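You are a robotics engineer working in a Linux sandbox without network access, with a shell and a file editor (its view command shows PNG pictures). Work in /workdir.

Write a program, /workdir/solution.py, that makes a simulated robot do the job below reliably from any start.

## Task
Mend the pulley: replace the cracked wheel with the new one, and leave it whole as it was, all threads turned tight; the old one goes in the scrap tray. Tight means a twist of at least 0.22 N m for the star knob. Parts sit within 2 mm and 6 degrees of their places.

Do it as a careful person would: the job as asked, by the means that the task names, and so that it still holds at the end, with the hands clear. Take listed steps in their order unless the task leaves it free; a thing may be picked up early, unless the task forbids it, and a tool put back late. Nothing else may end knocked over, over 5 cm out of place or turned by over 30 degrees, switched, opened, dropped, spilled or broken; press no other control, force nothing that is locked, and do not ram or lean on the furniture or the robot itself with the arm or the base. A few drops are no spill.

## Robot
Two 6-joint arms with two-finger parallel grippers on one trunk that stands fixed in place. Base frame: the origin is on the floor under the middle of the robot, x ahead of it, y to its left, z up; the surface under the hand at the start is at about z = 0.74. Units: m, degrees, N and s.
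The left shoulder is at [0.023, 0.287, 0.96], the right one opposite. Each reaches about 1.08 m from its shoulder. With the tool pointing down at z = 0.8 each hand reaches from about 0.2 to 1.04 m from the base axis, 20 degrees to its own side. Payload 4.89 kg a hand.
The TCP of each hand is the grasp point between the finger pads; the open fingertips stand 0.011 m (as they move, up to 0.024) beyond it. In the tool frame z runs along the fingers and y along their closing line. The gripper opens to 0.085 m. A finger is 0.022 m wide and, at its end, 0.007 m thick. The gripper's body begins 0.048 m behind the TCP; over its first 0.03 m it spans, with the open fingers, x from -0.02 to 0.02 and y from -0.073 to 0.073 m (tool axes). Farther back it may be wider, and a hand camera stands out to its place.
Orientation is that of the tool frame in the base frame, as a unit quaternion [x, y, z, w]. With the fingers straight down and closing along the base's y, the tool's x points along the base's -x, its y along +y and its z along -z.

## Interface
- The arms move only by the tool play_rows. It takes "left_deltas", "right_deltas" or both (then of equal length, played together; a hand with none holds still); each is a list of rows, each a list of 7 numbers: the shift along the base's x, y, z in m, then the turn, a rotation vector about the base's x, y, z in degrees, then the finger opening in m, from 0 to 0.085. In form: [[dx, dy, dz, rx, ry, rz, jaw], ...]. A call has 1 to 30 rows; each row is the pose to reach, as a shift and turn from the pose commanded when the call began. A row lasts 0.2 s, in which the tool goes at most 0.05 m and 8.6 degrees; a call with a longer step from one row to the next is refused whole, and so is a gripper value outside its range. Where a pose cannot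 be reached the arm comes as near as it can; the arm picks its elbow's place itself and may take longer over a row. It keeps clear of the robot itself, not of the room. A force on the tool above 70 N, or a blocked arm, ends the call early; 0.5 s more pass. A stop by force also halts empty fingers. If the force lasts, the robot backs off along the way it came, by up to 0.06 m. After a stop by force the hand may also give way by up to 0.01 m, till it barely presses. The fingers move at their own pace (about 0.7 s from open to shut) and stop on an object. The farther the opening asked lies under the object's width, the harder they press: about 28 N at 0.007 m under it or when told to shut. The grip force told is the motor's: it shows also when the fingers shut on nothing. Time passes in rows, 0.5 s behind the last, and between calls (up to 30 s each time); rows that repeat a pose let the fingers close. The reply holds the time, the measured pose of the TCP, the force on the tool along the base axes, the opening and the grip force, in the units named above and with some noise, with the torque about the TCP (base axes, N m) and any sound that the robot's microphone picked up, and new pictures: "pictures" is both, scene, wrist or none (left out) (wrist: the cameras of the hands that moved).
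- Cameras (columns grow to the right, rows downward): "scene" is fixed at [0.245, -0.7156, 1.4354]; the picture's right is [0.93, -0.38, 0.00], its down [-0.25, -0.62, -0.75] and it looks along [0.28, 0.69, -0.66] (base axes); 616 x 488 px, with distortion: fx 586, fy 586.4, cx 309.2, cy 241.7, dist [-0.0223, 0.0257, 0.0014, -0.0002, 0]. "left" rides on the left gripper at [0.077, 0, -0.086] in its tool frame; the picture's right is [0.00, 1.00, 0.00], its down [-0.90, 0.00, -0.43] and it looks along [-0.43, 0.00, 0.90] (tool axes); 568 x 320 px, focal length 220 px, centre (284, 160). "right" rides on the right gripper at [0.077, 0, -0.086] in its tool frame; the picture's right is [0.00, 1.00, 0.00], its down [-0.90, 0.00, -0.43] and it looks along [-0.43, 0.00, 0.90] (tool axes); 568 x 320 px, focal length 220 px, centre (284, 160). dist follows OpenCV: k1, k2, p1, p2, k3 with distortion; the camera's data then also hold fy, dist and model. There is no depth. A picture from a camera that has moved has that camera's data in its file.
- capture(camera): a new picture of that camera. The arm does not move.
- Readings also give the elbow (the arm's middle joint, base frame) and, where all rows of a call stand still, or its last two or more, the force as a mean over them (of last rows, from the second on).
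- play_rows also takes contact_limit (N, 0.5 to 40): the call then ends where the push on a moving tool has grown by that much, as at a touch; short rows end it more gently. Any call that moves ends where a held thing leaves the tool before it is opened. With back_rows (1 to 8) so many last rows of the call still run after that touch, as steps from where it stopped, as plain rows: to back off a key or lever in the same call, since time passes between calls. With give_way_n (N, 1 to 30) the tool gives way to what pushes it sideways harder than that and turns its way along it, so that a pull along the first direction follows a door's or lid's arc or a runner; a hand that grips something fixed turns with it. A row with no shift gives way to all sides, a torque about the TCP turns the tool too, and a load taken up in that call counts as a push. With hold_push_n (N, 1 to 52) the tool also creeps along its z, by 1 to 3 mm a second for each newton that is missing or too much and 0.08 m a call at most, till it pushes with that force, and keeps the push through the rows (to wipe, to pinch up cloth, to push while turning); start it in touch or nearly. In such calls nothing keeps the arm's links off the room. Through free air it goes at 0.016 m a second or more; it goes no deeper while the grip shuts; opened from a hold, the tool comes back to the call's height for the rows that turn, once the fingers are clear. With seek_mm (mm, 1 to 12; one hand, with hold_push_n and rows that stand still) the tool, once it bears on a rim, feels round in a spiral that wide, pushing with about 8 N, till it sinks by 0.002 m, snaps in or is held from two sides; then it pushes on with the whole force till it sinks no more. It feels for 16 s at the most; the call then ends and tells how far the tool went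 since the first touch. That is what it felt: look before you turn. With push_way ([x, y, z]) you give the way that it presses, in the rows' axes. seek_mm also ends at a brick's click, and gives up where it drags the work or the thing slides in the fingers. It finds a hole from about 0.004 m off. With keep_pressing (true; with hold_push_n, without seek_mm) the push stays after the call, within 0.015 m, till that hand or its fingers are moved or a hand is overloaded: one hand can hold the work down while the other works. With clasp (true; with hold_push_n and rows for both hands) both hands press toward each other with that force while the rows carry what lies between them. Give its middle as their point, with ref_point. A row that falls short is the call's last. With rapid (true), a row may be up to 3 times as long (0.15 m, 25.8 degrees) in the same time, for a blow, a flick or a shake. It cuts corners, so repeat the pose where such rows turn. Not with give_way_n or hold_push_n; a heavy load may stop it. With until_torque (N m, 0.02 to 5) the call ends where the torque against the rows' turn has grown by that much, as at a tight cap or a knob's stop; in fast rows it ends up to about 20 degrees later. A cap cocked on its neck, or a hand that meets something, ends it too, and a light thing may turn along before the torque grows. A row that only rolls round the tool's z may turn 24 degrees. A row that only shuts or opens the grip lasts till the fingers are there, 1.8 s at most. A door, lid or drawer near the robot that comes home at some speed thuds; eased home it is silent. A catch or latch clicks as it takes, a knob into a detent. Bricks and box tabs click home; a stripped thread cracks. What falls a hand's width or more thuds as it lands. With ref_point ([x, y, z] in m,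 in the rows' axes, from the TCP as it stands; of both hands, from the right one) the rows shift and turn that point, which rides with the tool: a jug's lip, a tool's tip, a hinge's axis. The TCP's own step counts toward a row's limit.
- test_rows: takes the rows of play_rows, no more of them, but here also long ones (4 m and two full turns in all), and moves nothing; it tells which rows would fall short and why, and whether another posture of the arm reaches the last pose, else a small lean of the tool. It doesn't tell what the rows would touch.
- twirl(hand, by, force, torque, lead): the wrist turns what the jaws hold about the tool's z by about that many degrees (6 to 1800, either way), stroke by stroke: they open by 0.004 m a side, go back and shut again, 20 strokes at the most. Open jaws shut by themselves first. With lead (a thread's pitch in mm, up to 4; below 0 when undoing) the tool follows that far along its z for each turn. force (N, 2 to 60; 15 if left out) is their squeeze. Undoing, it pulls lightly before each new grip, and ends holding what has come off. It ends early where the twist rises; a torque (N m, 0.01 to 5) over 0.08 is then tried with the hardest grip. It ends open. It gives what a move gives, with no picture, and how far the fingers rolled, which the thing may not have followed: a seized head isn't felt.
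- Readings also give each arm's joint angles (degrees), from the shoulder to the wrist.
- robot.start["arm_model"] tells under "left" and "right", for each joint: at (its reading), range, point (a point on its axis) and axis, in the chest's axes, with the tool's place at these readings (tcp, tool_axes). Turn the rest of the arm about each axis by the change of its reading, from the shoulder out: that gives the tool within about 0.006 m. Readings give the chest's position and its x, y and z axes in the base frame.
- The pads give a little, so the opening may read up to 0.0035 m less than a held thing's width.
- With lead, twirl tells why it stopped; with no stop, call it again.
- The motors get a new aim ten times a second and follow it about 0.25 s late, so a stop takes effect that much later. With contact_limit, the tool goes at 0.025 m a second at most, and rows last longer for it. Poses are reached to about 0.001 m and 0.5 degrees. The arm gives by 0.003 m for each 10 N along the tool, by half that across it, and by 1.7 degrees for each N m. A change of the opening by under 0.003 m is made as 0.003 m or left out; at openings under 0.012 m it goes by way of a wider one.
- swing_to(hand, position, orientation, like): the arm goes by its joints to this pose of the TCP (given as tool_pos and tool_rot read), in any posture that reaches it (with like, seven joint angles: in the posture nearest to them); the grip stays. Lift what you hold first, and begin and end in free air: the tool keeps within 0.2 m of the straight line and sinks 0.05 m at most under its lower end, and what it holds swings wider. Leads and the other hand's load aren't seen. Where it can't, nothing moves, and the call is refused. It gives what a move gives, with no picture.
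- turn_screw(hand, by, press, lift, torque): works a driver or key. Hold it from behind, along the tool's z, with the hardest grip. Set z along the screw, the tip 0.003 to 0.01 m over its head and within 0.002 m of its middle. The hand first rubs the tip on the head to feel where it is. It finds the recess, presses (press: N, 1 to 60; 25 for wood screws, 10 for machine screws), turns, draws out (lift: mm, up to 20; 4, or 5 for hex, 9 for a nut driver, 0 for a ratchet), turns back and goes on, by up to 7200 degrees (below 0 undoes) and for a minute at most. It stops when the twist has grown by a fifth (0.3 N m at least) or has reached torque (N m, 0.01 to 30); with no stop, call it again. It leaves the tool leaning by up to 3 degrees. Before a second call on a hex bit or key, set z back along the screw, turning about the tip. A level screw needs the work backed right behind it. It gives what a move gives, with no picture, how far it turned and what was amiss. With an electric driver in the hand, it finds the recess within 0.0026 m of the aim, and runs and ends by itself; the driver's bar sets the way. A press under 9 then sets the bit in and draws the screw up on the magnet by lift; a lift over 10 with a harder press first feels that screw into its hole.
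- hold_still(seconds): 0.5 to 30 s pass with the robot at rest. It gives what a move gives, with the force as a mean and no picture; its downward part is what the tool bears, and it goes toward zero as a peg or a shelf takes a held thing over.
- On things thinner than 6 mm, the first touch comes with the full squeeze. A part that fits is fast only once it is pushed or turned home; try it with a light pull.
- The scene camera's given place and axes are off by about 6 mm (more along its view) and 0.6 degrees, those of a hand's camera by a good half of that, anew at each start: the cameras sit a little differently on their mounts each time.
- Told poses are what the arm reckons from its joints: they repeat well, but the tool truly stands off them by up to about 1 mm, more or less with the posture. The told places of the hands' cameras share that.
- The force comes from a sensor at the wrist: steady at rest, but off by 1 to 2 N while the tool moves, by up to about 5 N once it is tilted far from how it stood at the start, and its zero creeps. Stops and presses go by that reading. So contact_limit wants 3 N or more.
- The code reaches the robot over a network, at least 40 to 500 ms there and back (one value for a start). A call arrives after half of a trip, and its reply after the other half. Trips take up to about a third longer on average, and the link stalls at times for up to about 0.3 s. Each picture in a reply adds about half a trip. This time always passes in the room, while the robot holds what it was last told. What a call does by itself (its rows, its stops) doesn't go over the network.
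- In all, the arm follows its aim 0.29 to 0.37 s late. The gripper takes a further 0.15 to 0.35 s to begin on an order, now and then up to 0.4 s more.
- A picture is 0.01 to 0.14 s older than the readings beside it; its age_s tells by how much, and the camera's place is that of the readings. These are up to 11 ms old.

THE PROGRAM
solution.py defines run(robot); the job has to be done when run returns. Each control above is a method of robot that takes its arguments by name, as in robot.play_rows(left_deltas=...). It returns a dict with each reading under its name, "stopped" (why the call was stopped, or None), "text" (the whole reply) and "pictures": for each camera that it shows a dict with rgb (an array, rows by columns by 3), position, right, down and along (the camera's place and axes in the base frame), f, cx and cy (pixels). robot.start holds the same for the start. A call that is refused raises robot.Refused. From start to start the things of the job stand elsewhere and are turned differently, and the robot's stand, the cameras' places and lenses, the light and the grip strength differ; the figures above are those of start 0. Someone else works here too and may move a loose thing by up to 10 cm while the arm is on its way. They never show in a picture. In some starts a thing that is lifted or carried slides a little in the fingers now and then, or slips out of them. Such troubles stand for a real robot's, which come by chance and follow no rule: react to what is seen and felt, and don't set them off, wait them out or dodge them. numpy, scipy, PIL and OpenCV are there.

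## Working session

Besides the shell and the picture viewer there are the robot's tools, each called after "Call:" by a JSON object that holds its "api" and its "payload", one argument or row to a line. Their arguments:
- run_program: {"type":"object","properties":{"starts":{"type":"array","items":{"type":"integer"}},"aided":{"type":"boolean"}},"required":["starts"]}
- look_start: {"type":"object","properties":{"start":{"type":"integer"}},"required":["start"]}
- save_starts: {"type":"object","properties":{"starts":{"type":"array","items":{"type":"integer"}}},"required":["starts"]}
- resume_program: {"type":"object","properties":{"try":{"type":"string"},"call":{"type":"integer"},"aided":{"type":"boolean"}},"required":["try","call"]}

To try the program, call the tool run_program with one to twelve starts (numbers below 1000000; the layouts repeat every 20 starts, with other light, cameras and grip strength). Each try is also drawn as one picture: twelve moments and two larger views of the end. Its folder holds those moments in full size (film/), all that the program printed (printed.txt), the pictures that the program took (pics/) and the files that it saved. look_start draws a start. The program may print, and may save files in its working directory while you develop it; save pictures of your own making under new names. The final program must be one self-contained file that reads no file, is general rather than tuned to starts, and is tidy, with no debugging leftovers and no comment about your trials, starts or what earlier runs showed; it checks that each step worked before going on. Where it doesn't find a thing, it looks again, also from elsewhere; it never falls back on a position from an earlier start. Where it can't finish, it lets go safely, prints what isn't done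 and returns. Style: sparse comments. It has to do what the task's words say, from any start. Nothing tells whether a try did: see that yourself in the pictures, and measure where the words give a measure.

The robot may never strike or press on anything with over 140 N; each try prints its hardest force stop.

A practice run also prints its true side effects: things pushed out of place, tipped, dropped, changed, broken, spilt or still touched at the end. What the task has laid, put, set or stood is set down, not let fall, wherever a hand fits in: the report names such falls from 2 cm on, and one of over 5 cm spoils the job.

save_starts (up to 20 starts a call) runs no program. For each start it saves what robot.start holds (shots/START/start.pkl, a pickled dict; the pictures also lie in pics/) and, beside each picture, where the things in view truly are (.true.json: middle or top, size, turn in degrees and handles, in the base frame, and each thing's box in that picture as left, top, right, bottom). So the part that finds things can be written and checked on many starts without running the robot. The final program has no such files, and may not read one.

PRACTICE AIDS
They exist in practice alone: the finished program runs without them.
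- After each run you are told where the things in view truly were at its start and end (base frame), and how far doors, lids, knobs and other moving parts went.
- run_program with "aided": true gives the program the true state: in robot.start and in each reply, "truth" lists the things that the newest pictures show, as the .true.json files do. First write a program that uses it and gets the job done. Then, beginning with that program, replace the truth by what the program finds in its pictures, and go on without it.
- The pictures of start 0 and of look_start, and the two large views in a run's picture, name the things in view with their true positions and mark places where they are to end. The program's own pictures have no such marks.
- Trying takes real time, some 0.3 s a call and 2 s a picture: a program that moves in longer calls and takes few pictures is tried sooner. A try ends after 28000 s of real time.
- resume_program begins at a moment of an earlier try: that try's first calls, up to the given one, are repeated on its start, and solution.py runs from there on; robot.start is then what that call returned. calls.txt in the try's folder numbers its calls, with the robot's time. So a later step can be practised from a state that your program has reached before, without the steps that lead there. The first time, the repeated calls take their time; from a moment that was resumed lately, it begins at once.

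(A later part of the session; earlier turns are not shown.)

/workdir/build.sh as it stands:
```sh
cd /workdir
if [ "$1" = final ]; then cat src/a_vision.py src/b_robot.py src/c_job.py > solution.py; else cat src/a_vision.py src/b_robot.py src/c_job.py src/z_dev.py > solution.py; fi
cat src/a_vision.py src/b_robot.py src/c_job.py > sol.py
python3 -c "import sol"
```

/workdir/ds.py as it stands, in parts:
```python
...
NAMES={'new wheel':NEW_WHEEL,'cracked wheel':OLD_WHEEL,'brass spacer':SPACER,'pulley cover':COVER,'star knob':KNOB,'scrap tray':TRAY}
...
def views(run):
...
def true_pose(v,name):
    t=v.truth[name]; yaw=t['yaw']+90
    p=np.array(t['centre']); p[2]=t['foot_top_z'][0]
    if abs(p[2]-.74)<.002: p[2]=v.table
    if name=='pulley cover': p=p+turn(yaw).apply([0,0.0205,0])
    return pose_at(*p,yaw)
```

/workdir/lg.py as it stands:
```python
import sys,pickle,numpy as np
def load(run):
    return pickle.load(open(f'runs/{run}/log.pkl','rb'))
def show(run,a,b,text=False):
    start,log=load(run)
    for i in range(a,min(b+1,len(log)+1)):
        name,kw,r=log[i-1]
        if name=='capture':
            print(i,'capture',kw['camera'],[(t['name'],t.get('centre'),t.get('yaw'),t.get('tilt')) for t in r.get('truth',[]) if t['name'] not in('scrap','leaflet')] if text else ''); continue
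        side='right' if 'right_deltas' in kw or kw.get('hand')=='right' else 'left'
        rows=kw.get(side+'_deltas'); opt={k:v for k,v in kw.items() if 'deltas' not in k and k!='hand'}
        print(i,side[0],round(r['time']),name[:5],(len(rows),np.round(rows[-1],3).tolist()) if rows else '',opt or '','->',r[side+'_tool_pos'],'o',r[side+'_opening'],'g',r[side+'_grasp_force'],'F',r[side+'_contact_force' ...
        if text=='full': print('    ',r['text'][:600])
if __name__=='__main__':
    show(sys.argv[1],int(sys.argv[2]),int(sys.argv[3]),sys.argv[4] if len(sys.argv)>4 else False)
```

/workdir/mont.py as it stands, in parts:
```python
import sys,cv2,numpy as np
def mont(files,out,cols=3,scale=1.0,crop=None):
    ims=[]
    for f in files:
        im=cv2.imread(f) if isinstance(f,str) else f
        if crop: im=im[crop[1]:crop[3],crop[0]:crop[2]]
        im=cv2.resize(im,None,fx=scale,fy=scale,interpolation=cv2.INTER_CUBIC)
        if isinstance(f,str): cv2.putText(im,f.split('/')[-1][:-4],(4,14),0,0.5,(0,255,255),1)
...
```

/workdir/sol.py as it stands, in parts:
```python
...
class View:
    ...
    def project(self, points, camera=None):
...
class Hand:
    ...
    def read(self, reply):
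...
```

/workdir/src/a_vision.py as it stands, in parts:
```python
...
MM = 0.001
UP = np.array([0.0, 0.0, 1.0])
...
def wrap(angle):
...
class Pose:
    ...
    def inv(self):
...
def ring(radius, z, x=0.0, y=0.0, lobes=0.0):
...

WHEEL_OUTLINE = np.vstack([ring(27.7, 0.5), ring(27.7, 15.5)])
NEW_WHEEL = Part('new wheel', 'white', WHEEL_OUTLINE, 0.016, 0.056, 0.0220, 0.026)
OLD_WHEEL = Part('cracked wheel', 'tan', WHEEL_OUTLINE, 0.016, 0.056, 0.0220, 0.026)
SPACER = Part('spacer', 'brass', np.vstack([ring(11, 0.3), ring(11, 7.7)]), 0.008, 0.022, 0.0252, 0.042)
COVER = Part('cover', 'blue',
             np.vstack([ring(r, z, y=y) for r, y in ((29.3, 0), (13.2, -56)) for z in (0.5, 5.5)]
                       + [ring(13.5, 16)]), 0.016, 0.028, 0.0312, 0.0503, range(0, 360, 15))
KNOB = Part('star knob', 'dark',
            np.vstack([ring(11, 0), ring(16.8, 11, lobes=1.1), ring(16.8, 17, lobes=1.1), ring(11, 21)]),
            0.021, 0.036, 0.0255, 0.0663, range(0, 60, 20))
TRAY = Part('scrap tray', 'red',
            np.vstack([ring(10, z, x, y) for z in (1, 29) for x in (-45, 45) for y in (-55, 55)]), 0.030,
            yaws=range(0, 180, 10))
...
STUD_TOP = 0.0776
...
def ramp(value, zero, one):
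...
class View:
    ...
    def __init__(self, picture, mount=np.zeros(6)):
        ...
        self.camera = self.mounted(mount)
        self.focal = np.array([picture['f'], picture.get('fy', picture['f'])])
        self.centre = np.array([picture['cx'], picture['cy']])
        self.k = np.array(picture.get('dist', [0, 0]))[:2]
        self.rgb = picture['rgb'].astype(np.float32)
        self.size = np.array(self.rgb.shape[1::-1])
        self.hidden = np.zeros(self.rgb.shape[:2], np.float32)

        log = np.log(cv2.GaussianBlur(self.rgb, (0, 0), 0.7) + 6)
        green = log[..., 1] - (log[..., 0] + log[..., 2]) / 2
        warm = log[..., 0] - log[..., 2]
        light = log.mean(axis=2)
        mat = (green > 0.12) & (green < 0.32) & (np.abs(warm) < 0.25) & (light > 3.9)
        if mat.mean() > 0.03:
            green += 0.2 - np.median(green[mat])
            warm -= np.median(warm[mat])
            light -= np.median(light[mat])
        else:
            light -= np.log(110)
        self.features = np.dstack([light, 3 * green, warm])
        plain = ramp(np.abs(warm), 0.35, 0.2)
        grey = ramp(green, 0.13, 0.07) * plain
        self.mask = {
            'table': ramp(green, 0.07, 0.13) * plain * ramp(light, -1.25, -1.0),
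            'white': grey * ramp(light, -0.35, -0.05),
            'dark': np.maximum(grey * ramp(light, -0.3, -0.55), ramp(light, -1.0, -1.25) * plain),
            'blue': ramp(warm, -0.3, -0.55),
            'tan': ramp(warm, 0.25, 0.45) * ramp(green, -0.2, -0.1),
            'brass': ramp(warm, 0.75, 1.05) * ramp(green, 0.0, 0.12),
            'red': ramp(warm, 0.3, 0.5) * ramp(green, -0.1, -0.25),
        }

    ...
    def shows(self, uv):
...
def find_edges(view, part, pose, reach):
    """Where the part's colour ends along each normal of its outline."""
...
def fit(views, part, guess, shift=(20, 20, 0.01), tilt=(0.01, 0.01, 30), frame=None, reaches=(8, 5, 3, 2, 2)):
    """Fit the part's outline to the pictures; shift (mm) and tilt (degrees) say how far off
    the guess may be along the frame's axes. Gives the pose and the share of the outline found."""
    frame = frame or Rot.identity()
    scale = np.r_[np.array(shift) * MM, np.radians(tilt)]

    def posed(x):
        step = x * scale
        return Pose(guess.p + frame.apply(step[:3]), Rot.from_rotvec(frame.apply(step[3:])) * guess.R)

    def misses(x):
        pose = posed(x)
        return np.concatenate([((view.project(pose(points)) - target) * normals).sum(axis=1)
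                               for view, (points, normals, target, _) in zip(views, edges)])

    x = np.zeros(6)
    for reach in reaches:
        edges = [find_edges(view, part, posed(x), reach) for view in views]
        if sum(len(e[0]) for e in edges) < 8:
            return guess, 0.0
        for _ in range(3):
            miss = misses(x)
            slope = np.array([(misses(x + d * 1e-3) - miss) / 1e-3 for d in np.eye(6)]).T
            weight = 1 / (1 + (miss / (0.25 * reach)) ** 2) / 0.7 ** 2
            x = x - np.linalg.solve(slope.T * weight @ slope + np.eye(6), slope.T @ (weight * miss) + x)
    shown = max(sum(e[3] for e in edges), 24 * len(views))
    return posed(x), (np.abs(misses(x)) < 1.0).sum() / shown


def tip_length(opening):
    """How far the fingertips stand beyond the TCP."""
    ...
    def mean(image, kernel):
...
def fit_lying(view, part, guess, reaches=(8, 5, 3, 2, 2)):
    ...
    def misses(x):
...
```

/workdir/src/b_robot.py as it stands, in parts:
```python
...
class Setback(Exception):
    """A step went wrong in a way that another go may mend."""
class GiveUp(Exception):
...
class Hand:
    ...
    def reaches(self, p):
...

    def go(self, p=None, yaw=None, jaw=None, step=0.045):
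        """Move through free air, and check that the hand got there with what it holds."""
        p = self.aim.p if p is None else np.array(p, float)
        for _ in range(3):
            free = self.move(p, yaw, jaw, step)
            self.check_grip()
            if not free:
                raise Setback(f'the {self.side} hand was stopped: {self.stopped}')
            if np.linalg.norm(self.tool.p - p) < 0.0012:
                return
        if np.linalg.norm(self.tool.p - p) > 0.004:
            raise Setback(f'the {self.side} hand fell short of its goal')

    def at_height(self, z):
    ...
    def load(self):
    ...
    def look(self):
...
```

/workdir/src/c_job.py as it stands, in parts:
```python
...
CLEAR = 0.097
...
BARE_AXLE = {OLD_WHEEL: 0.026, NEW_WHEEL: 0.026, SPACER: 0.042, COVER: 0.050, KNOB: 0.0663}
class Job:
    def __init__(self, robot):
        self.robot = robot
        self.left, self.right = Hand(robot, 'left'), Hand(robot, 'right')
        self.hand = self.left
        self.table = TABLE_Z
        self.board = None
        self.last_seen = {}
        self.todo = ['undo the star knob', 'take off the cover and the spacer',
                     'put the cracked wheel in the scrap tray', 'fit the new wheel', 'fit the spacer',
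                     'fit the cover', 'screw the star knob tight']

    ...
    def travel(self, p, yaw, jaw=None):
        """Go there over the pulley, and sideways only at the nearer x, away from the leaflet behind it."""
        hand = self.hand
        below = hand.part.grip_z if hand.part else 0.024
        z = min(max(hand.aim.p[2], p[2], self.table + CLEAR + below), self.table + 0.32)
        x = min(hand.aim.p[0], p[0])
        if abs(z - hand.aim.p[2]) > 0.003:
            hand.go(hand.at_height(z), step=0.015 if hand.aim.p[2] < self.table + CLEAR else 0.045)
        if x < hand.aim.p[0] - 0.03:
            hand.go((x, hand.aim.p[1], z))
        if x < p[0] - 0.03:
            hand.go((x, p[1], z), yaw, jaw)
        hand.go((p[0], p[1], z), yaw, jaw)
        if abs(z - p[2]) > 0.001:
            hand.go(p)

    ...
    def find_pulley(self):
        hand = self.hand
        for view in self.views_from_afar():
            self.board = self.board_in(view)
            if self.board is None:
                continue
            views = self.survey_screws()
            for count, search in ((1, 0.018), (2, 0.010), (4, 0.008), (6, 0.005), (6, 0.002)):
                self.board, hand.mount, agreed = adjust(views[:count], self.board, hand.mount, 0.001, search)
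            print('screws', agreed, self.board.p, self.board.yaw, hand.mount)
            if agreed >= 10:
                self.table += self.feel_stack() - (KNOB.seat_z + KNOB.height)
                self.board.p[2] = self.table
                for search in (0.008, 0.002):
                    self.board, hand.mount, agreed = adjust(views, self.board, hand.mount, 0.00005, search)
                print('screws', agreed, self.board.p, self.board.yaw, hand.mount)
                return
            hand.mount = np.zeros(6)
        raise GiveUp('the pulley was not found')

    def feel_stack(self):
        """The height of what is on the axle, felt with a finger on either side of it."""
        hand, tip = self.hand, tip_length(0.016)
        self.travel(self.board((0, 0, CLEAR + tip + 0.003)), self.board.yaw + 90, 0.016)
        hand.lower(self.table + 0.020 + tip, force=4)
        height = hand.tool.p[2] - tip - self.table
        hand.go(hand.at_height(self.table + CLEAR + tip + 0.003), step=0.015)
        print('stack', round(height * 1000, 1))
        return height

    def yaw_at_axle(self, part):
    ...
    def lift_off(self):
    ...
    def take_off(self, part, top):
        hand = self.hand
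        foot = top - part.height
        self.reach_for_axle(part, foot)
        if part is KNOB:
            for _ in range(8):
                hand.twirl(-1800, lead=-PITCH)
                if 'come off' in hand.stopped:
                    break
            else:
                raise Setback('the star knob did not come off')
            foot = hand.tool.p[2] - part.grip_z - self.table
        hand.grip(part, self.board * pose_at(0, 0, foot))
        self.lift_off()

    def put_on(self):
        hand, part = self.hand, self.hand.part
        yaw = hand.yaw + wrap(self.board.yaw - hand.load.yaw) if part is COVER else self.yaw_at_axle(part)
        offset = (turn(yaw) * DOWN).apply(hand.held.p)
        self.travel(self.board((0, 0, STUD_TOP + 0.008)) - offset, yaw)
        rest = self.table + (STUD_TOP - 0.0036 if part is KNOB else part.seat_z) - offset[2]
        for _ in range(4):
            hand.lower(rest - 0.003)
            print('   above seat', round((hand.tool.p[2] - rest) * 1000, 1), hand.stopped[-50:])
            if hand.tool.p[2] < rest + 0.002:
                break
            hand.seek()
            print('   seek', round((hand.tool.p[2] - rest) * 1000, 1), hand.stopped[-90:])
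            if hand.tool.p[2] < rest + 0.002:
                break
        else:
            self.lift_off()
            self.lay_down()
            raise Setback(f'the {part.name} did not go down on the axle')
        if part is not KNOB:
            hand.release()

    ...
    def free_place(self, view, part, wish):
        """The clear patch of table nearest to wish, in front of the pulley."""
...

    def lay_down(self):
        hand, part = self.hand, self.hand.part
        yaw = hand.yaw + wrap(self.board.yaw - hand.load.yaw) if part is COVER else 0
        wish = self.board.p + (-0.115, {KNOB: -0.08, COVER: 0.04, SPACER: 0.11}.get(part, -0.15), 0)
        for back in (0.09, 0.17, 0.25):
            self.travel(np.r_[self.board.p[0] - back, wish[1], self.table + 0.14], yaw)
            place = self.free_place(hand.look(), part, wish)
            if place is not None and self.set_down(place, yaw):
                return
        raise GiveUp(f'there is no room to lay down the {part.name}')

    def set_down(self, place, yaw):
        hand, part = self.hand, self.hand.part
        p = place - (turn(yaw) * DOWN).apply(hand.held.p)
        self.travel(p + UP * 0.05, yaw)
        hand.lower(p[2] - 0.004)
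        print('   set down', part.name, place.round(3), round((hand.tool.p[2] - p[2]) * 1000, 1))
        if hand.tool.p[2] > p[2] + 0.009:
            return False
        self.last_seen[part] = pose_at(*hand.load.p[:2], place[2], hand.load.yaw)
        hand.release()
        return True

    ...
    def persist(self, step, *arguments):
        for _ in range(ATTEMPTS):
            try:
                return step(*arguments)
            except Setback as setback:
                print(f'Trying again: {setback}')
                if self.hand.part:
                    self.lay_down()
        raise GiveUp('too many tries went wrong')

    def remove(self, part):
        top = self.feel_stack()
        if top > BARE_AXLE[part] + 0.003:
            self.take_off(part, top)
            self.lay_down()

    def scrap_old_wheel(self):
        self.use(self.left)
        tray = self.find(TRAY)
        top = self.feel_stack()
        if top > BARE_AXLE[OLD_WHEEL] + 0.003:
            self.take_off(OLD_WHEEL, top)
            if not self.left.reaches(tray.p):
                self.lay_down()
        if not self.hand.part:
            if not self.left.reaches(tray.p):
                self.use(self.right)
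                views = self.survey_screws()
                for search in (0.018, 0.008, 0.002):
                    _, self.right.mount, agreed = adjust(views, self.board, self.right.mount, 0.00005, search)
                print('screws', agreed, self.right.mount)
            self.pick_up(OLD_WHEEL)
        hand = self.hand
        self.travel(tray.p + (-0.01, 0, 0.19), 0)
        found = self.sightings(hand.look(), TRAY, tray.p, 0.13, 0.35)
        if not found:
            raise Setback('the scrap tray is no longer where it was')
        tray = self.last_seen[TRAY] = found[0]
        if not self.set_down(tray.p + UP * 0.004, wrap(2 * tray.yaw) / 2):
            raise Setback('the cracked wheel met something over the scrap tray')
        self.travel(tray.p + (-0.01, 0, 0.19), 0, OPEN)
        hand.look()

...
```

View /workdir/v/m.png

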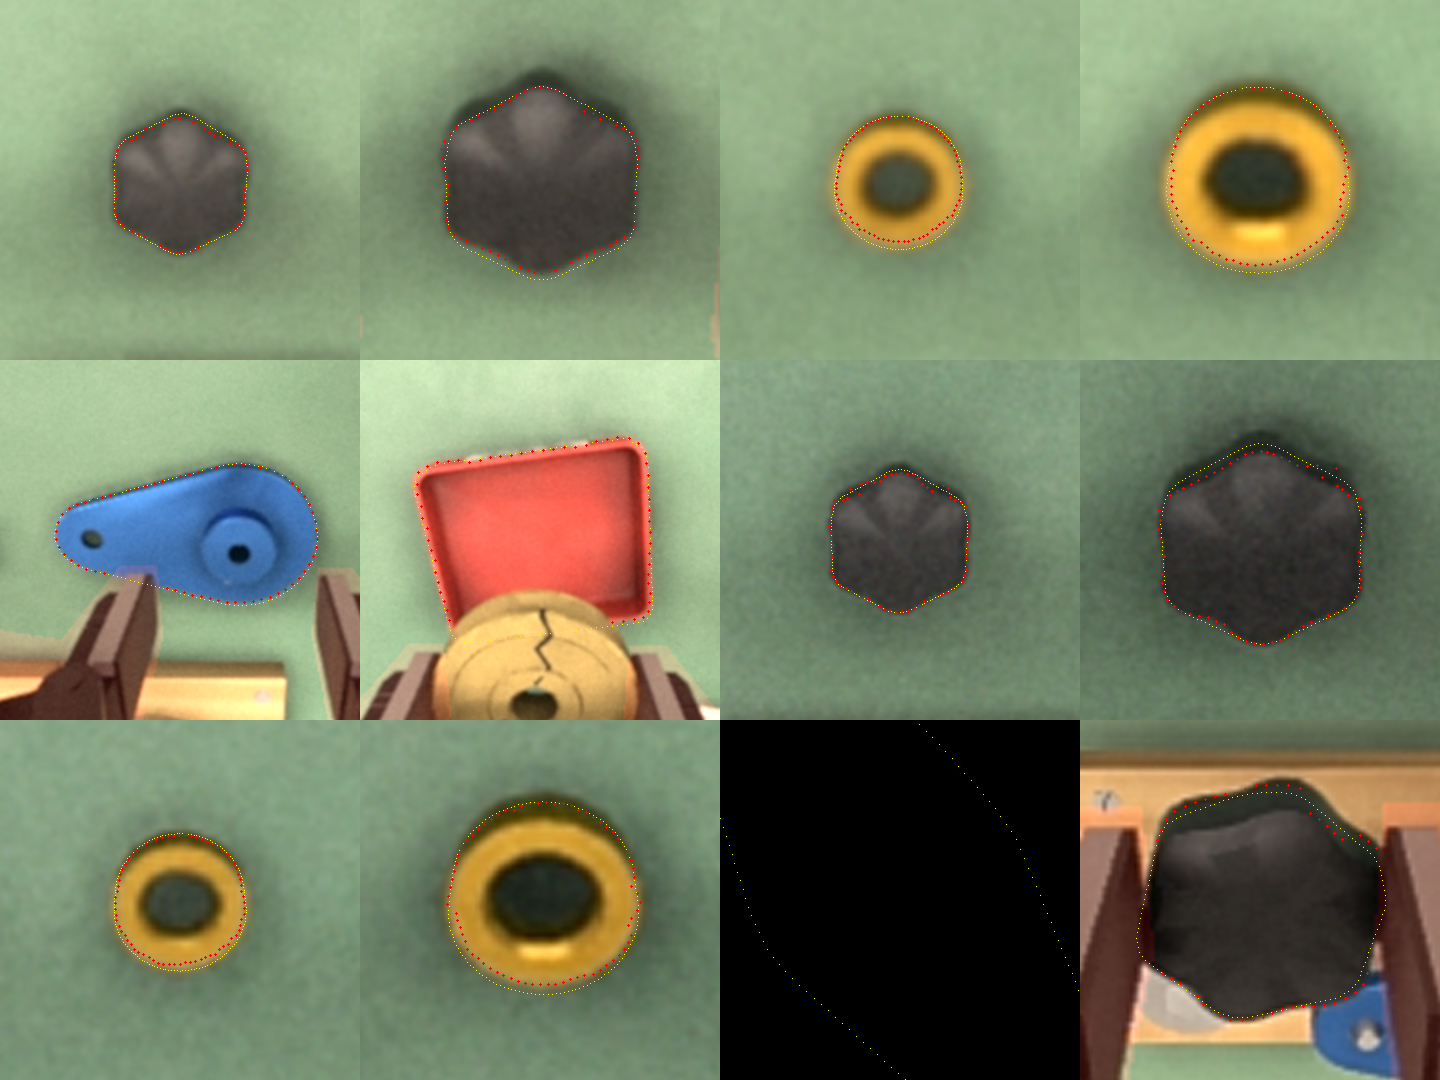

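```bash
cd /workdir && python3 - <<'EOF'
from ds import *
np.set_printoptions(linewidth=200,precision=2,suppress=True)
for run,i in (('015_start11',207),('015_start4',234),('015_start3',205),('015_start9',0)):
    V=[v for v in views(run)]
    v=[v for v in V if v.i==i]
    v=v[0] if v else V[-1]
    pose=true_pose(v,'star knob'); c=v.project(pose([0,0,.015])).round().astype(int)
    sl=(slice(c[1]-36,c[1]-16),c[0]+10)
    print(run,v.i); print(' rgb g',v.rgb[sl][:,1]); print(' light',v.features[sl][:,0]); print(' green',v.features[sl][:,1]/3)
EOF
```

```text
015_start11 207
 rgb g [118. 116. 113. 105.  99.  92.  85.  83.  82.  78.  73.  68.  63.  59.  59.  53.  50.  50.  50.  53.]
 light [-0.28 -0.31 -0.34 -0.39 -0.45 -0.51 -0.57 -0.6  -0.62 -0.66 -0.72 -0.79 -0.85 -0.91 -0.96 -1.   -1.   -0.99 -0.95 -0.91]
 green [0.19 0.2  0.2  0.19 0.19 0.18 0.18 0.18 0.18 0.17 0.17 0.18 0.18 0.18 0.17 0.15 0.11 0.08 0.05 0.03]
015_start4 234
 rgb g [90. 85. 83. 79. 75. 70. 63. 62. 59. 60. 55. 53. 48. 45. 41. 35. 32. 34. 42. 48.]
 light [-0.28 -0.31 -0.34 -0.39 -0.44 -0.5  -0.58 -0.63 -0.65 -0.66 -0.7  -0.75 -0.83 -0.91 -0.99 -1.07 -1.08 -1.01 -0.88 -0.78]
 green [0.18 0.18 0.17 0.17 0.17 0.18 0.19 0.2  0.19 0.19 0.19 0.18 0.19 0.18 0.17 0.16 0.1  0.06 0.04 0.04]
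015_start3 205
 rgb g [98. 96. 94. 90. 83. 80. 75. 72. 71. 72. 65. 59. 56. 50. 44. 39. 37. 42. 43. 43.]
 light [-0.33 -0.35 -0.38 -0.42 -0.48 -0.52 -0.56 -0.61 -0.63 -0.65 -0.72 -0.81 -0.86 -0.95 -1.04 -1.11 -1.09 -1.01 -0.97 -0.96]
 green [0.21 0.21 0.21 0.21 0.21 0.2  0.2  0.2  0.2  0.21 0.21 0.2  0.18 0.17 0.16 0.14 0.1  0.06 0.04 0.03]
015_start9 197
 rgb g [104. 100.  97.  95.  88.  82.  76.  71.  70.  69.  65.  63.  57.  53.  47.  44.  40.  42.  47.  49.]
 light [-0.29 -0.32 -0.35 -0.39 -0.45 -0.51 -0.58 -0.63 -0.65 -0.68 -0.72 -0.76 -0.84 -0.92 -1.   -1.06 -1.08 -1.02 -0.93 -0.87]
 green [0.19 0.19 0.19 0.19 0.19 0.19 0.19 0.19 0.18 0.18 0.18 0.18 0.18 0.18 0.17 0.15 0.13 0.09 0.05 0.03]
```

```bash
cd /workdir && python3 - <<'EOF'
s=open('src/a_vision.py').read()
s=s.replace("""        log = np.log(cv2.GaussianBlur(self.rgb, (0, 0), 0.7) + 6)
""","""        smooth = cv2.GaussianBlur(self.rgb, (0, 0), 0.7) + 6
        log = np.log(smooth)
""")
s=s.replace("""        self.features = np.dstack([light, 3 * green, warm])
""","""        r, g, b = np.moveaxis(smooth / smooth.mean(axis=2, keepdims=True), 2, 0)
        self.features = np.dstack([np.log(smooth.mean(axis=2)), 3 * (g - (r + b) / 2), r - b])
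""")
s=s.replace("""'dark': np.maximum(grey * ramp(light, -0.3, -0.55), ramp(light, -1.0, -1.25) * plain),""","""'dark': grey * ramp(light, -0.3, -0.55),""")
open('src/a_vision.py','w').write(s)
EOF
sh build.sh; cat > tune.py <<'EOF'
from ds import *
import sys,os
runs=[d[5:] for d in sorted(glob.glob('runs/01[45]*'))]
groups={}
for run in runs:
    for v in views(run):
        for n,t in v.truth.items():
            if n in NAMES and t['tilt']==0 and abs(t['foot_top_z'][0]-.74)<.002:
                pose=true_pose(v,n)
                d=np.linalg.norm(v.camera.p-pose.p)
                if d<(0.33 if n=='scrap tray' else 0.24) and v.shows(v.project(pose(NAMES[n].outline))).mean()>0.75:
                    groups.setdefault(n,{}).setdefault((run,tuple(t['centre'])),[]).append((v,pose))
MODELS={
 'brass spacer':(lambda a:np.vstack([ring(a[0],a[1]),ring(a[0],a[2])]),[11,.3,7.7]),
 'new wheel':(lambda a:np.vstack([ring(a[0],a[1]),ring(a[0],a[2])]),[27.7,.5,15.5]),
 'star knob':(lambda a:np.vstack([ring(a[0],a[1],lobes=a[2]),ring(a[0],a[3],lobes=a[2])]),[16.8,15,1.1,18]),
 'pulley cover':(lambda a:np.vstack([ring(r,z,y=y) for r,y in((a[0],0),(a[1],-a[2])) for z in(a[3],a[4])]+[ring(13.5,16)]),[29.3,13.2,56,.5,5.5]),
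 'scrap tray':(lambda a:np.vstack([ring(a[0],z,x,y) for z in(a[1],a[2]) for x in(-a[3],a[3]) for y in(-a[4],a[4])]),[10,1,29,45,55]),
}
for n,(mk,a) in MODELS.items():
    part=NAMES[n]; a=np.array(a,float); G=list(groups[n].values())[:14]
    P=[fit_lying(g[-1][0],part,g[-1][1])[0] for g in G]
    for it in range(4):
        part.outline=mk(a); E=[]
        for k,g in enumerate(G):
            P[k],q=fit([v for v,_ in g],part,P[k],tilt=(.01,.01,30 if len(part.yaws)>1 else .01),reaches=(3,2))
            for v,_ in g:
                pts,nrm,tgt,_=find_edges(v,part,P[k],3); E.append((k,v,nrm,tgt))
        def res(x):
            o=mk(x[:len(a)]); out=[]
            for k,v,nrm,tgt in E:
                uv=v.project(P[k](o)+np.r_[x[len(a)+2*k:len(a)+2*k+2]*MM,0])
                out.append((nrm@uv.T).max(1)-(nrm*tgt).sum(1))
            return np.r_[np.concatenate(out),(x[:len(a)]-a)*.5]
        r=least_squares(res,np.r_[a,np.zeros(2*len(G))],loss='soft_l1',f_scale=.4,diff_step=None); a=r.x[:len(a)]
    part.outline=mk(a)
    Q=[[fit_lying(v,part,P[k]) for v,_ in g] for k,g in enumerate(G)]
    print(n,len(G),a.round(2),'rms',np.sqrt(np.mean(r.fun**2)).round(2),'q',np.percentile([q for g in Q for _,q in g],[0,10,50]).round(2),
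      'spread',np.percentile([np.linalg.norm(p.p-P[k].p)*1000 for k,g in enumerate(Q) for p,_ in g],[50,90,100]).round(2),
      'bias',(np.mean([P[k].p-g[0][1].p for k,g in enumerate(G)],0)*1000).round(2))
EOF
python3 tune.py
```

```text
brass spacer 8 [11.22  0.12  5.77] rms 0.45 q [0.17 0.89 1.  ] spread [0.16 0.43 4.52] bias [ 0.56  0.37 -0.  ]
new wheel 10 [28.53 -0.47 12.39] rms 0.29 q [0.9  0.99 1.  ] spread [0.12 0.22 0.26] bias [0.35 0.07 0.  ]
star knob 11 [15.75 15.7   2.85 16.44] rms 0.41 q [0.9  0.96 1.  ] spread [0.16 0.36 0.46] bias [ 0.01  0.09 -0.  ]
pulley cover 12 [29.46 13.81 56.01  0.11  2.81] rms 0.21 q [0.97 1.   1.  ] spread [0.16 0.32 0.38] bias [ 0.22  0.21 -0.  ]
scrap tray 8 [10.98  4.1  26.14 43.48 54.23] rms 0.77 q [0.55 0.6  0.74] spread [0.41 0.82 1.07] bias [ 0.37  0.24 -0.  ]
```

```bash
cd /workdir && python3 - <<'EOF'
s=open('src/a_vision.py').read()
s=s.replace("np.vstack([ring(27.7, 0.5), ring(27.7, 15.5)])","np.vstack([ring(28.3, 0), ring(28.3, 13.5)])")
s=s.replace("np.vstack([ring(11, 0.3), ring(11, 7.7)])","np.vstack([ring(11.1, 0.3), ring(11.1, 6.5)])")
s=s.replace("((29.3, 0), (13.2, -56)) for z in (0.5, 5.5)","((29.4, 0), (13.7, -56)) for z in (0.3, 3.5)")
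s=s.replace("""np.vstack([ring(11, 0), ring(16.8, 11, lobes=1.1), ring(16.8, 17, lobes=1.1), ring(11, 21)])""","""np.vstack([ring(15.8, z, lobes=2.8) for z in (15.5, 16.5)])""")
s=s.replace("ring(10, z, x, y) for z in (1, 29) for x in (-45, 45) for y in (-55, 55)","ring(11, z, x, y) for z in (4, 26) for x in (-43.5, 43.5) for y in (-54, 54)")
s=s.replace("(np.abs(misses(x)) < 1.0)","(np.abs(misses(x)) < 1.2)")
open('src/a_vision.py','w').write(s)

s=open('src/b_robot.py').read()
s=s.replace('''    def go(self, p=None, yaw=None, jaw=None, step=0.045):
        """Move through free air, and check that the hand got there with what it holds."""
        p = self.aim.p if p is None else np.array(p, float)
''','''    def go(self, p, yaw=None, jaw=None):
        """Move through free air, and check that the hand got there with what it holds."""
        p = np.array(p, float)
        step = 0.02 if self.part else 0.045
''')
open('src/b_robot.py','w').write(s)

s=open('src/c_job.py').read()
s=s.replace("hand.go(hand.at_height(z), step=0.015 if hand.aim.p[2] < self.table + CLEAR else 0.045)","hand.go(hand.at_height(z))")
s=s.replace("""        hand.go(hand.at_height(self.table + CLEAR + tip + 0.003), step=0.015)
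""","")
s=s.replace("""        self.travel(self.board((0, 0, STUD_TOP + 0.008)) - offset, yaw)
""","""        self.travel(self.board((0, 0, CLEAR)) - offset, yaw)
        view = hand.look()
        pose, quality = fit([view], part, hand.load, shift=(6, 1, 0.01), tilt=(0.01, 0.01, 10), frame=hand.tool.R, reaches=(14, 8, 4, 2, 2))
        moved = hand.tool.R.inv().apply(pose.p - hand.load.p)
        print('   in hand', part.name, (moved * 1000).round(1), round(wrap(pose.yaw - hand.load.yaw), 1), round(quality, 2))
        if np.linalg.norm(moved) > 0.003:
            raise Setback(f'the {part.name} slid in the fingers')
""")
s=s.replace("""    def lay_down(self):
        hand, part = self.hand, self.hand.part
        yaw = hand.yaw + wrap(self.board.yaw - hand.load.yaw) if part is COVER else 0
        wish = self.board.p + (-0.115, {KNOB: -0.08, COVER: 0.04, SPACER: 0.11}.get(part, -0.15), 0)
        for back in (0.09, 0.17, 0.25):
            self.travel(np.r_[self.board.p[0] - back, wish[1], self.table + 0.14], yaw)
            place = self.free_place(hand.look(), part, wish)
            if place is not None and self.set_down(place, yaw):
                return
        raise GiveUp(f'there is no room to lay down the {part.name}')
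""","""    def choose_place(self, part):
        hand = self.hand
        yaw = hand.yaw + wrap(self.board.yaw - hand.load.yaw) if hand.part is COVER else 0
        wish = self.board.p + (-0.115, {KNOB: -0.08, COVER: 0.04, SPACER: 0.11}.get(part, -0.15), 0)
        for back in (0.09, 0.17, 0.25):
            self.travel(np.r_[self.board.p[0] - back, wish[1], self.table + 0.14], yaw)
            place = self.free_place(hand.look(), part, wish)
            if place is not None:
                return place
        raise GiveUp(f'there is no room to lay down the {part.name}')

    def lay_down(self, place=None):
        hand, part = self.hand, self.hand.part
        yaw = hand.yaw + wrap(self.board.yaw - hand.load.yaw) if part is COVER else 0
        for _ in range(3):
            if self.set_down(self.choose_place(part) if place is None else place, yaw):
                return
            place = None
        raise GiveUp(f'there is no room to lay down the {part.name}')
""")
s=s.replace("self.travel(p + UP * 0.05, yaw)","self.travel(p + UP * (self.table + CLEAR - place[2]), yaw)")
s=s.replace("> p[2] + 0.009:","> p[2] + 0.016:")
s=s.replace("""        top = self.feel_stack()
        if top > BARE_AXLE[part] + 0.003:
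            self.take_off(part, top)
            self.lay_down()
""","""        top = self.stack or self.feel_stack()
        if top > BARE_AXLE[part] + 0.003:
            place = self.choose_place(part)
            self.take_off(part, top)
            self.lay_down(place)
""")
s=s.replace("""        top = self.feel_stack()
        if top > BARE_AXLE[OLD_WHEEL] + 0.003:
            self.take_off(OLD_WHEEL, top)
            if not self.left.reaches(tray.p):
                self.lay_down()
        if not self.hand.part:
            if not self.left.reaches(tray.p):
""","""        if self.left.reaches(tray.p):
            top = self.feel_stack()
            if top > BARE_AXLE[OLD_WHEEL] + 0.003:
                self.take_off(OLD_WHEEL, top)
        else:
            self.remove(OLD_WHEEL)
        if not self.hand.part:
            if not self.left.reaches(tray.p):
""")
s=s.replace("""        self.travel(tray.p + (-0.01, 0, 0.19), 0)
        found""","""        self.travel(tray.p + UP * (CLEAR + OLD_WHEEL.grip_z), wrap(2 * tray.yaw) / 2)
        found""")
s=s.replace("""            top = self.feel_stack()
            if abs(top""","""            top = self.stack or self.feel_stack()
            if abs(top""")
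s=s.replace("""        print('stack', round(height * 1000, 1))
""","""        print('stack', round(height * 1000, 1))
        self.stack = height
""")
s=s.replace("""        foot = top - part.height
""","""        foot, self.stack = top - part.height, None
""")
s=s.replace("""        hand, part = self.hand, self.hand.part
        yaw = hand.yaw + wrap(self.board.yaw - hand.load.yaw) if part is COVER else self.yaw_at_axle(part)
""","""        hand, part, self.stack = self.hand, self.hand.part, None
        yaw = hand.yaw + wrap(self.board.yaw - hand.load.yaw) if part is COVER else self.yaw_at_axle(part)
""")
s=s.replace("""                print(f'Trying again: {setback}')
""","""                print(f'Trying again: {setback}')
                self.stack = None
""")
s=s.replace("""                self.board.p[2] = self.table
""","""                self.board.p[2], self.stack = self.table, KNOB.seat_z + KNOB.height
""")
s=s.replace("        self.board = None\n        self.last","        self.board = self.stack = None\n        self.last")
s=s.replace("""        hand, tip = self.hand, tip_length(0.016)
""","""        hand, tip = self.hand, tip_length(0.016)
""")
s=s.replace("""            self.lift_off()
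            self.lay_down()
            raise""","""            self.lift_off()
            raise""")
open('src/c_job.py','w').write(s)
EOF
sh build.sh
```

```text
(no output)
```

Call:
{"api": "run_program", "payload": {
  "starts": [2,5,6,8,10,13,14,15,16,17,18,19],
  "aided": true
}}

```text
start 2: the program ran to its end; ended at 921 s after 303 calls; force stops 0; side effects: none; picture: runs/016_start2/film.png
truly, at the start (base frame, m): new wheel middle [0.737, 0.168, 0.748], turned -62.0 degrees; pulley cover middle [0.736, -0.061, 0.798], turned -90.0 degrees; star knob middle [0.736, -0.04, 0.817], turned -90.0 degrees; cracked wheel middle [0.736, -0.04, 0.774], turned -90.0 degrees; scrap top [0.823, -0.327, 0.744], turned -90.0 degrees
truly, at the end (base frame, m): new wheel middle [0.736, -0.04, 0.774], turned 28.0 degrees; pulley cover middle [0.736, -0.061, 0.798], turned -90.0 degrees; star knob middle [0.736, -0.04, 0.817], turned 74.0 degrees; cracked wheel middle [0.825, -0.327, 0.752], turned -160.0 degrees; scrap top [0.824, -0.327, 0.744], turned -90.0 degrees
[150] Trying again: the cracked wheel slipped out of the fingers
[303] The pulley is mended and the cracked wheel is in the scrap tray.

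start 5: the program ran to its end; ended at 832 s after 257 calls; force stops 0; side effects: none; picture: runs/016_start5/film.png
truly, at the start (base frame, m): new wheel middle [0.844, 0.174, 0.748], turned 17.0 degrees; pulley cover middle [0.786, 0.039, 0.798], turned -90.0 degrees; star knob middle [0.786, 0.06, 0.817], turned -90.0 degrees; cracked wheel middle [0.786, 0.06, 0.774], turned -90.0 degrees; scrap top [0.88, -0.219, 0.744], turned -110.0 degrees; scrap tray middle [0.88, -0.219, 0.755], turned -110.0 degrees
truly, at the end (base frame, m): new wheel middle [0.786, 0.059, 0.774], turned 107.0 degrees; pulley cover middle [0.786, 0.039, 0.798], turned -90.0 degrees; star knob middle [0.786, 0.06, 0.817], turned -111.0 degrees; cracked wheel middle [0.862, -0.224, 0.752], turned -110.0 degrees; scrap top [0.874, -0.217, 0.744], turned -110.0 degrees
[257] The pulley is mended and the cracked wheel is in the scrap tray.

start 6: the program ran to its end; ended at 393 s after 109 calls; force stops 5, the hardest at 76 N; side effects: none; picture: runs/016_start6/film.png
truly, at the start (base frame, m): new wheel middle [0.637, 0.357, 0.748], turned 135.0 degrees; pulley cover middle [0.786, 0.139, 0.798], turned -90.0 degrees; star knob middle [0.786, 0.16, 0.817], turned -90.0 degrees; cracked wheel middle [0.786, 0.16, 0.774], turned -90.0 degrees; scrap top [0.79, -0.119, 0.744], turned -74.0 degrees; scrap tray middle [0.79, -0.119, 0.755], turned -74.0 degrees
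truly, at the end (base frame, m): new wheel middle [0.637, 0.357, 0.748], turned 135.0 degrees; brass spacer middle [0.671, 0.269, 0.744], turned -90.0 degrees; pulley cover middle [0.671, 0.179, 0.748], turned -90.0 degrees; star knob middle [0.67, 0.08, 0.75], turned -91.0 degrees; cracked wheel middle [0.787, 0.16, 0.774], turned -90.0 degrees; scrap top [0.79, -0.119, 0.744], turned -74.0 degrees; scrap tray middle [0.79, -0.119, 0.755], turned -74.0 degrees; leaflet middle [1.076, 0.06, 0.873], turned -71.0 degrees
[104] Trying again: the cracked wheel slipped out of the fingers
[105] Trying again: the left hand was stopped: stopped in row 3 (left hand): the force on the tool passed its limit at 70 N (the readings are from aft
[106] Trying again: the left hand was stopped: stopped in row 3 (left hand): the force on the tool passed its limit at 70 N (the readings are from aft
[107] Trying again: the left hand was stopped: stopped in row 3 (left hand): the force on the tool passed its limit at 76 N (the readings are from aft
[108] Trying again: the left hand was stopped: stopped in row 3 (left hand): the force on the tool passed its limit at 70 N (the readings are from aft
[109] Trying again: the left hand was stopped: stopped in row 3 (left hand): the force on the tool passed its limit at 70 N (the readings are from aft
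[109] Not finished: too many tries went wrong

start 8: the program ran to its end; ended at 839 s after 253 calls; force stops 0; side effects: none; picture: runs/016_start8/film.png
truly, at the start (base frame, m): new wheel middle [0.782, 0.215, 0.748], turned 16.0 degrees; pulley cover middle [0.786, 0.039, 0.798], turned -90.0 degrees; star knob middle [0.786, 0.06, 0.817], turned -90.0 degrees; cracked wheel middle [0.786, 0.06, 0.774], turned -90.0 degrees; scrap top [0.808, -0.248, 0.744], turned -112.0 degrees; scrap tray middle [0.808, -0.248, 0.755], turned -112.0 degrees
truly, at the end (base frame, m): new wheel middle [0.786, 0.06, 0.774], turned 106.0 degrees; pulley cover middle [0.786, 0.04, 0.798], turned -90.0 degrees; star knob middle [0.786, 0.06, 0.817], turned -113.0 degrees; cracked wheel middle [0.81, -0.248, 0.752], turned 159.0 degrees; scrap top [0.808, -0.248, 0.744], turned -112.0 degrees
[253] The pulley is mended and the cracked wheel is in the scrap tray.

start 10: the program ran to its end; ended at 898 s after 255 calls; force stops 0; side effects: none; picture: runs/016_start10/film.png
truly, at the start (base frame, m): new wheel middle [0.737, 0.163, 0.748], turned -108.0 degrees; pulley cover middle [0.736, -0.011, 0.798], turned -90.0 degrees; star knob middle [0.736, 0.01, 0.817], turned -90.0 degrees; cracked wheel middle [0.736, 0.01, 0.774], turned -90.0 degrees; scrap top [0.715, -0.31, 0.744], turned -113.0 degrees; scrap tray middle [0.715, -0.31, 0.755], turned -113.0 degrees
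truly, at the end (base frame, m): new wheel middle [0.736, 0.01, 0.774], turned -18.0 degrees; pulley cover middle [0.736, -0.01, 0.798], turned -90.0 degrees; star knob middle [0.736, 0.01, 0.817], turned -112.0 degrees; cracked wheel middle [0.717, -0.312, 0.752], turned 157.0 degrees; scrap top [0.715, -0.31, 0.744], turned -113.0 degrees
[255] The pulley is mended and the cracked wheel is in the scrap tray.

start 13: the program ran to its end; ended at 905 s after 269 calls; force stops 0; side effects: none; picture: runs/016_start13/film.png
truly, at the start (base frame, m): new wheel middle [0.731, 0.177, 0.748], turned 137.0 degrees; pulley cover middle [0.736, -0.011, 0.798], turned -90.0 degrees; star knob middle [0.736, 0.01, 0.817], turned -90.0 degrees; cracked wheel middle [0.736, 0.01, 0.774], turned -90.0 degrees; scrap top [0.694, -0.275, 0.744], turned -112.0 degrees; scrap tray middle [0.694, -0.275, 0.755], turned -112.0 degrees
truly, at the end (base frame, m): new wheel middle [0.736, 0.01, 0.774], turned -133.0 degrees; pulley cover middle [0.736, -0.011, 0.798], turned -91.0 degrees; star knob middle [0.736, 0.01, 0.817], turned -105.0 degrees; cracked wheel middle [0.696, -0.276, 0.752], turned 153.0 degrees; scrap top [0.694, -0.275, 0.744], turned -112.0 degrees
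[62] Trying again: the cover slipped out of the fingers
[269] The pulley is mended and the cracked wheel is in the scrap tray.

start 14: the program ran to its end; ended at 670 s after 222 calls; force stops 0; side effects: none; picture: runs/016_start14/film.png
truly, at the start (base frame, m): new wheel middle [0.678, 0.338, 0.748], turned -140.0 degrees; pulley cover middle [0.786, 0.089, 0.798], turned -90.0 degrees; star knob middle [0.786, 0.11, 0.817], turned -90.0 degrees; cracked wheel middle [0.786, 0.11, 0.774], turned -90.0 degrees; scrap top [0.732, -0.196, 0.744], turned -67.0 degrees; scrap tray middle [0.732, -0.196, 0.755], turned -67.0 degrees
truly, at the end (base frame, m): new wheel middle [0.678, 0.338, 0.748], turned -140.0 degrees; brass spacer middle [0.671, 0.219, 0.744], turned -90.0 degrees; pulley cover middle [0.671, 0.129, 0.748], turned -90.0 degrees; star knob middle [0.671, 0.029, 0.75], turned -91.0 degrees; cracked wheel middle [0.671, -0.041, 0.748], turned 180.0 degrees; scrap top [0.732, -0.196, 0.744], turned -67.0 degrees; leaflet middle [1.031, -0.022, 0.873], turned -107.0 degrees; scrap tray middle [0.732, -0.196, 0.755], turned -67.0 degrees
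[122] Trying again: the right hand fell short of its goal
[142] Trying again: the right hand fell short of its goal
[162] Trying again: the right hand fell short of its goal
[182] Trying again: the right hand fell short of its goal
[202] Trying again: the right hand fell short of its goal
[222] Trying again: the right hand fell short of its goal
[222] Not finished: too many tries went wrong

start 15: the program ran to its end; ended at 797 s after 241 calls; force stops 0; side effects: none; picture: runs/016_start15/film.png
truly, at the start (base frame, m): new wheel middle [0.833, 0.269, 0.748], turned -74.0 degrees; pulley cover middle [0.786, 0.139, 0.798], turned -90.0 degrees; star knob middle [0.786, 0.16, 0.817], turned -90.0 degrees; cracked wheel middle [0.786, 0.16, 0.774], turned -90.0 degrees; scrap top [0.745, -0.088, 0.744], turned -103.0 degrees; scrap tray middle [0.745, -0.088, 0.755], turned -103.0 degrees
truly, at the end (base frame, m): new wheel middle [0.786, 0.16, 0.774], turned 14.0 degrees; pulley cover middle [0.786, 0.139, 0.798], turned -90.0 degrees; star knob middle [0.786, 0.16, 0.817], turned -105.0 degrees; cracked wheel middle [0.746, -0.088, 0.752], turned 167.0 degrees; scrap top [0.745, -0.088, 0.744], turned -103.0 degrees
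[122] Trying again: the new wheel is no longer where it was
[197] Trying again: the star knob slid in the fingers
[241] The pulley is mended and the cracked wheel is in the scrap tray.

start 16: the program ran to its end; ended at 760 s after 203 calls; force stops 0; side effects: none; picture: runs/016_start16/film.png
truly, at the start (base frame, m): new wheel middle [0.795, 0.345, 0.748], turned -98.0 degrees; pulley cover middle [0.736, 0.089, 0.798], turned -90.0 degrees; star knob middle [0.736, 0.11, 0.817], turned -90.0 degrees; cracked wheel middle [0.736, 0.11, 0.774], turned -90.0 degrees; scrap top [0.703, -0.157, 0.744], turned -107.0 degrees; scrap tray middle [0.703, -0.157, 0.755], turned -107.0 degrees
truly, at the end (base frame, m): new wheel middle [0.736, 0.11, 0.774], turned -9.0 degrees; pulley cover middle [0.736, 0.09, 0.798], turned -90.0 degrees; star knob middle [0.736, 0.11, 0.817], turned -113.0 degrees; cracked wheel middle [0.704, -0.157, 0.752], turned 162.0 degrees; scrap top [0.703, -0.157, 0.744], turned -107.0 degrees
[203] The pulley is mended and the cracked wheel is in the scrap tray.

start 17: the program ran to its end; ended at 917 s after 250 calls; force stops 0; side effects: none; picture: runs/016_start17/film.png
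truly, at the start (base frame, m): new wheel middle [0.672, 0.188, 0.748], turned 70.0 degrees; pulley cover middle [0.686, 0.039, 0.798], turned -90.0 degrees; star knob middle [0.686, 0.06, 0.817], turned -90.0 degrees; cracked wheel middle [0.686, 0.06, 0.774], turned -90.0 degrees; scrap top [0.705, -0.226, 0.744], turned -69.0 degrees; scrap tray middle [0.705, -0.226, 0.755], turned -69.0 degrees
truly, at the end (base frame, m): new wheel middle [0.686, 0.06, 0.774], turned 160.0 degrees; pulley cover middle [0.686, 0.039, 0.798], turned -90.0 degrees; star knob middle [0.686, 0.06, 0.817], turned -105.0 degrees; cracked wheel middle [0.706, -0.225, 0.752], turned -158.0 degrees; scrap top [0.705, -0.226, 0.744], turned -69.0 degrees
[250] The pulley is mended and the cracked wheel is in the scrap tray.

start 18: the program ran to its end; ended at 17 s after 11 calls; force stops 0; side effects: none; picture: runs/016_start18/film.png
truly, at the start (base frame, m): new wheel middle [0.804, 0.105, 0.748], turned 67.0 degrees; pulley cover middle [0.786, -0.061, 0.798], turned -90.0 degrees; star knob middle [0.786, -0.04, 0.817], turned -90.0 degrees; cracked wheel middle [0.786, -0.04, 0.774], turned -90.0 degrees; scrap top [0.669, -0.299, 0.744], turned -92.0 degrees; scrap tray middle [0.669, -0.299, 0.755], turned -92.0 degrees
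truly, at the end (base frame, m): new wheel middle [0.804, 0.105, 0.748], turned 67.0 degrees; pulley cover middle [0.786, -0.061, 0.798], turned -90.0 degrees; star knob middle [0.786, -0.04, 0.817], turned -90.0 degrees; cracked wheel middle [0.786, -0.04, 0.774], turned -90.0 degrees; scrap top [0.669, -0.299, 0.744], turned -92.0 degrees; leaflet middle [1.049, -0.138, 0.873], turned -90.0 degrees; scrap tray middle [0.669, -0.299, 0.755], turned -92.0 degrees
[11] Not finished: the left hand fell short of its goal

start 19: the program ran to its end; ended at 1010 s after 334 calls; force stops 0; side effects: none; picture: runs/016_start19/film.png
truly, at the start (base frame, m): new wheel middle [0.563, 0.205, 0.748], turned 136.0 degrees; pulley cover middle [0.636, -0.061, 0.798], turned -90.0 degrees; star knob middle [0.636, -0.04, 0.817], turned -90.0 degrees; cracked wheel middle [0.636, -0.04, 0.774], turned -90.0 degrees; scrap top [0.564, -0.328, 0.744], turned -108.0 degrees; scrap tray middle [0.564, -0.328, 0.755], turned -108.0 degrees
truly, at the end (base frame, m): new wheel middle [0.636, -0.041, 0.774], turned -134.0 degrees; pulley cover middle [0.636, -0.061, 0.798], turned -90.0 degrees; star knob middle [0.636, -0.04, 0.817], turned -105.0 degrees; cracked wheel middle [0.566, -0.327, 0.752], turned 162.0 degrees; scrap top [0.564, -0.328, 0.744], turned -108.0 degrees
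[235] Trying again: the star knob slid in the fingers
[263] Trying again: the star knob slid in the fingers
[290] Trying again: the star knob slid in the fingers
[334] The pulley is mended and the cracked wheel is in the scrap tray.
```

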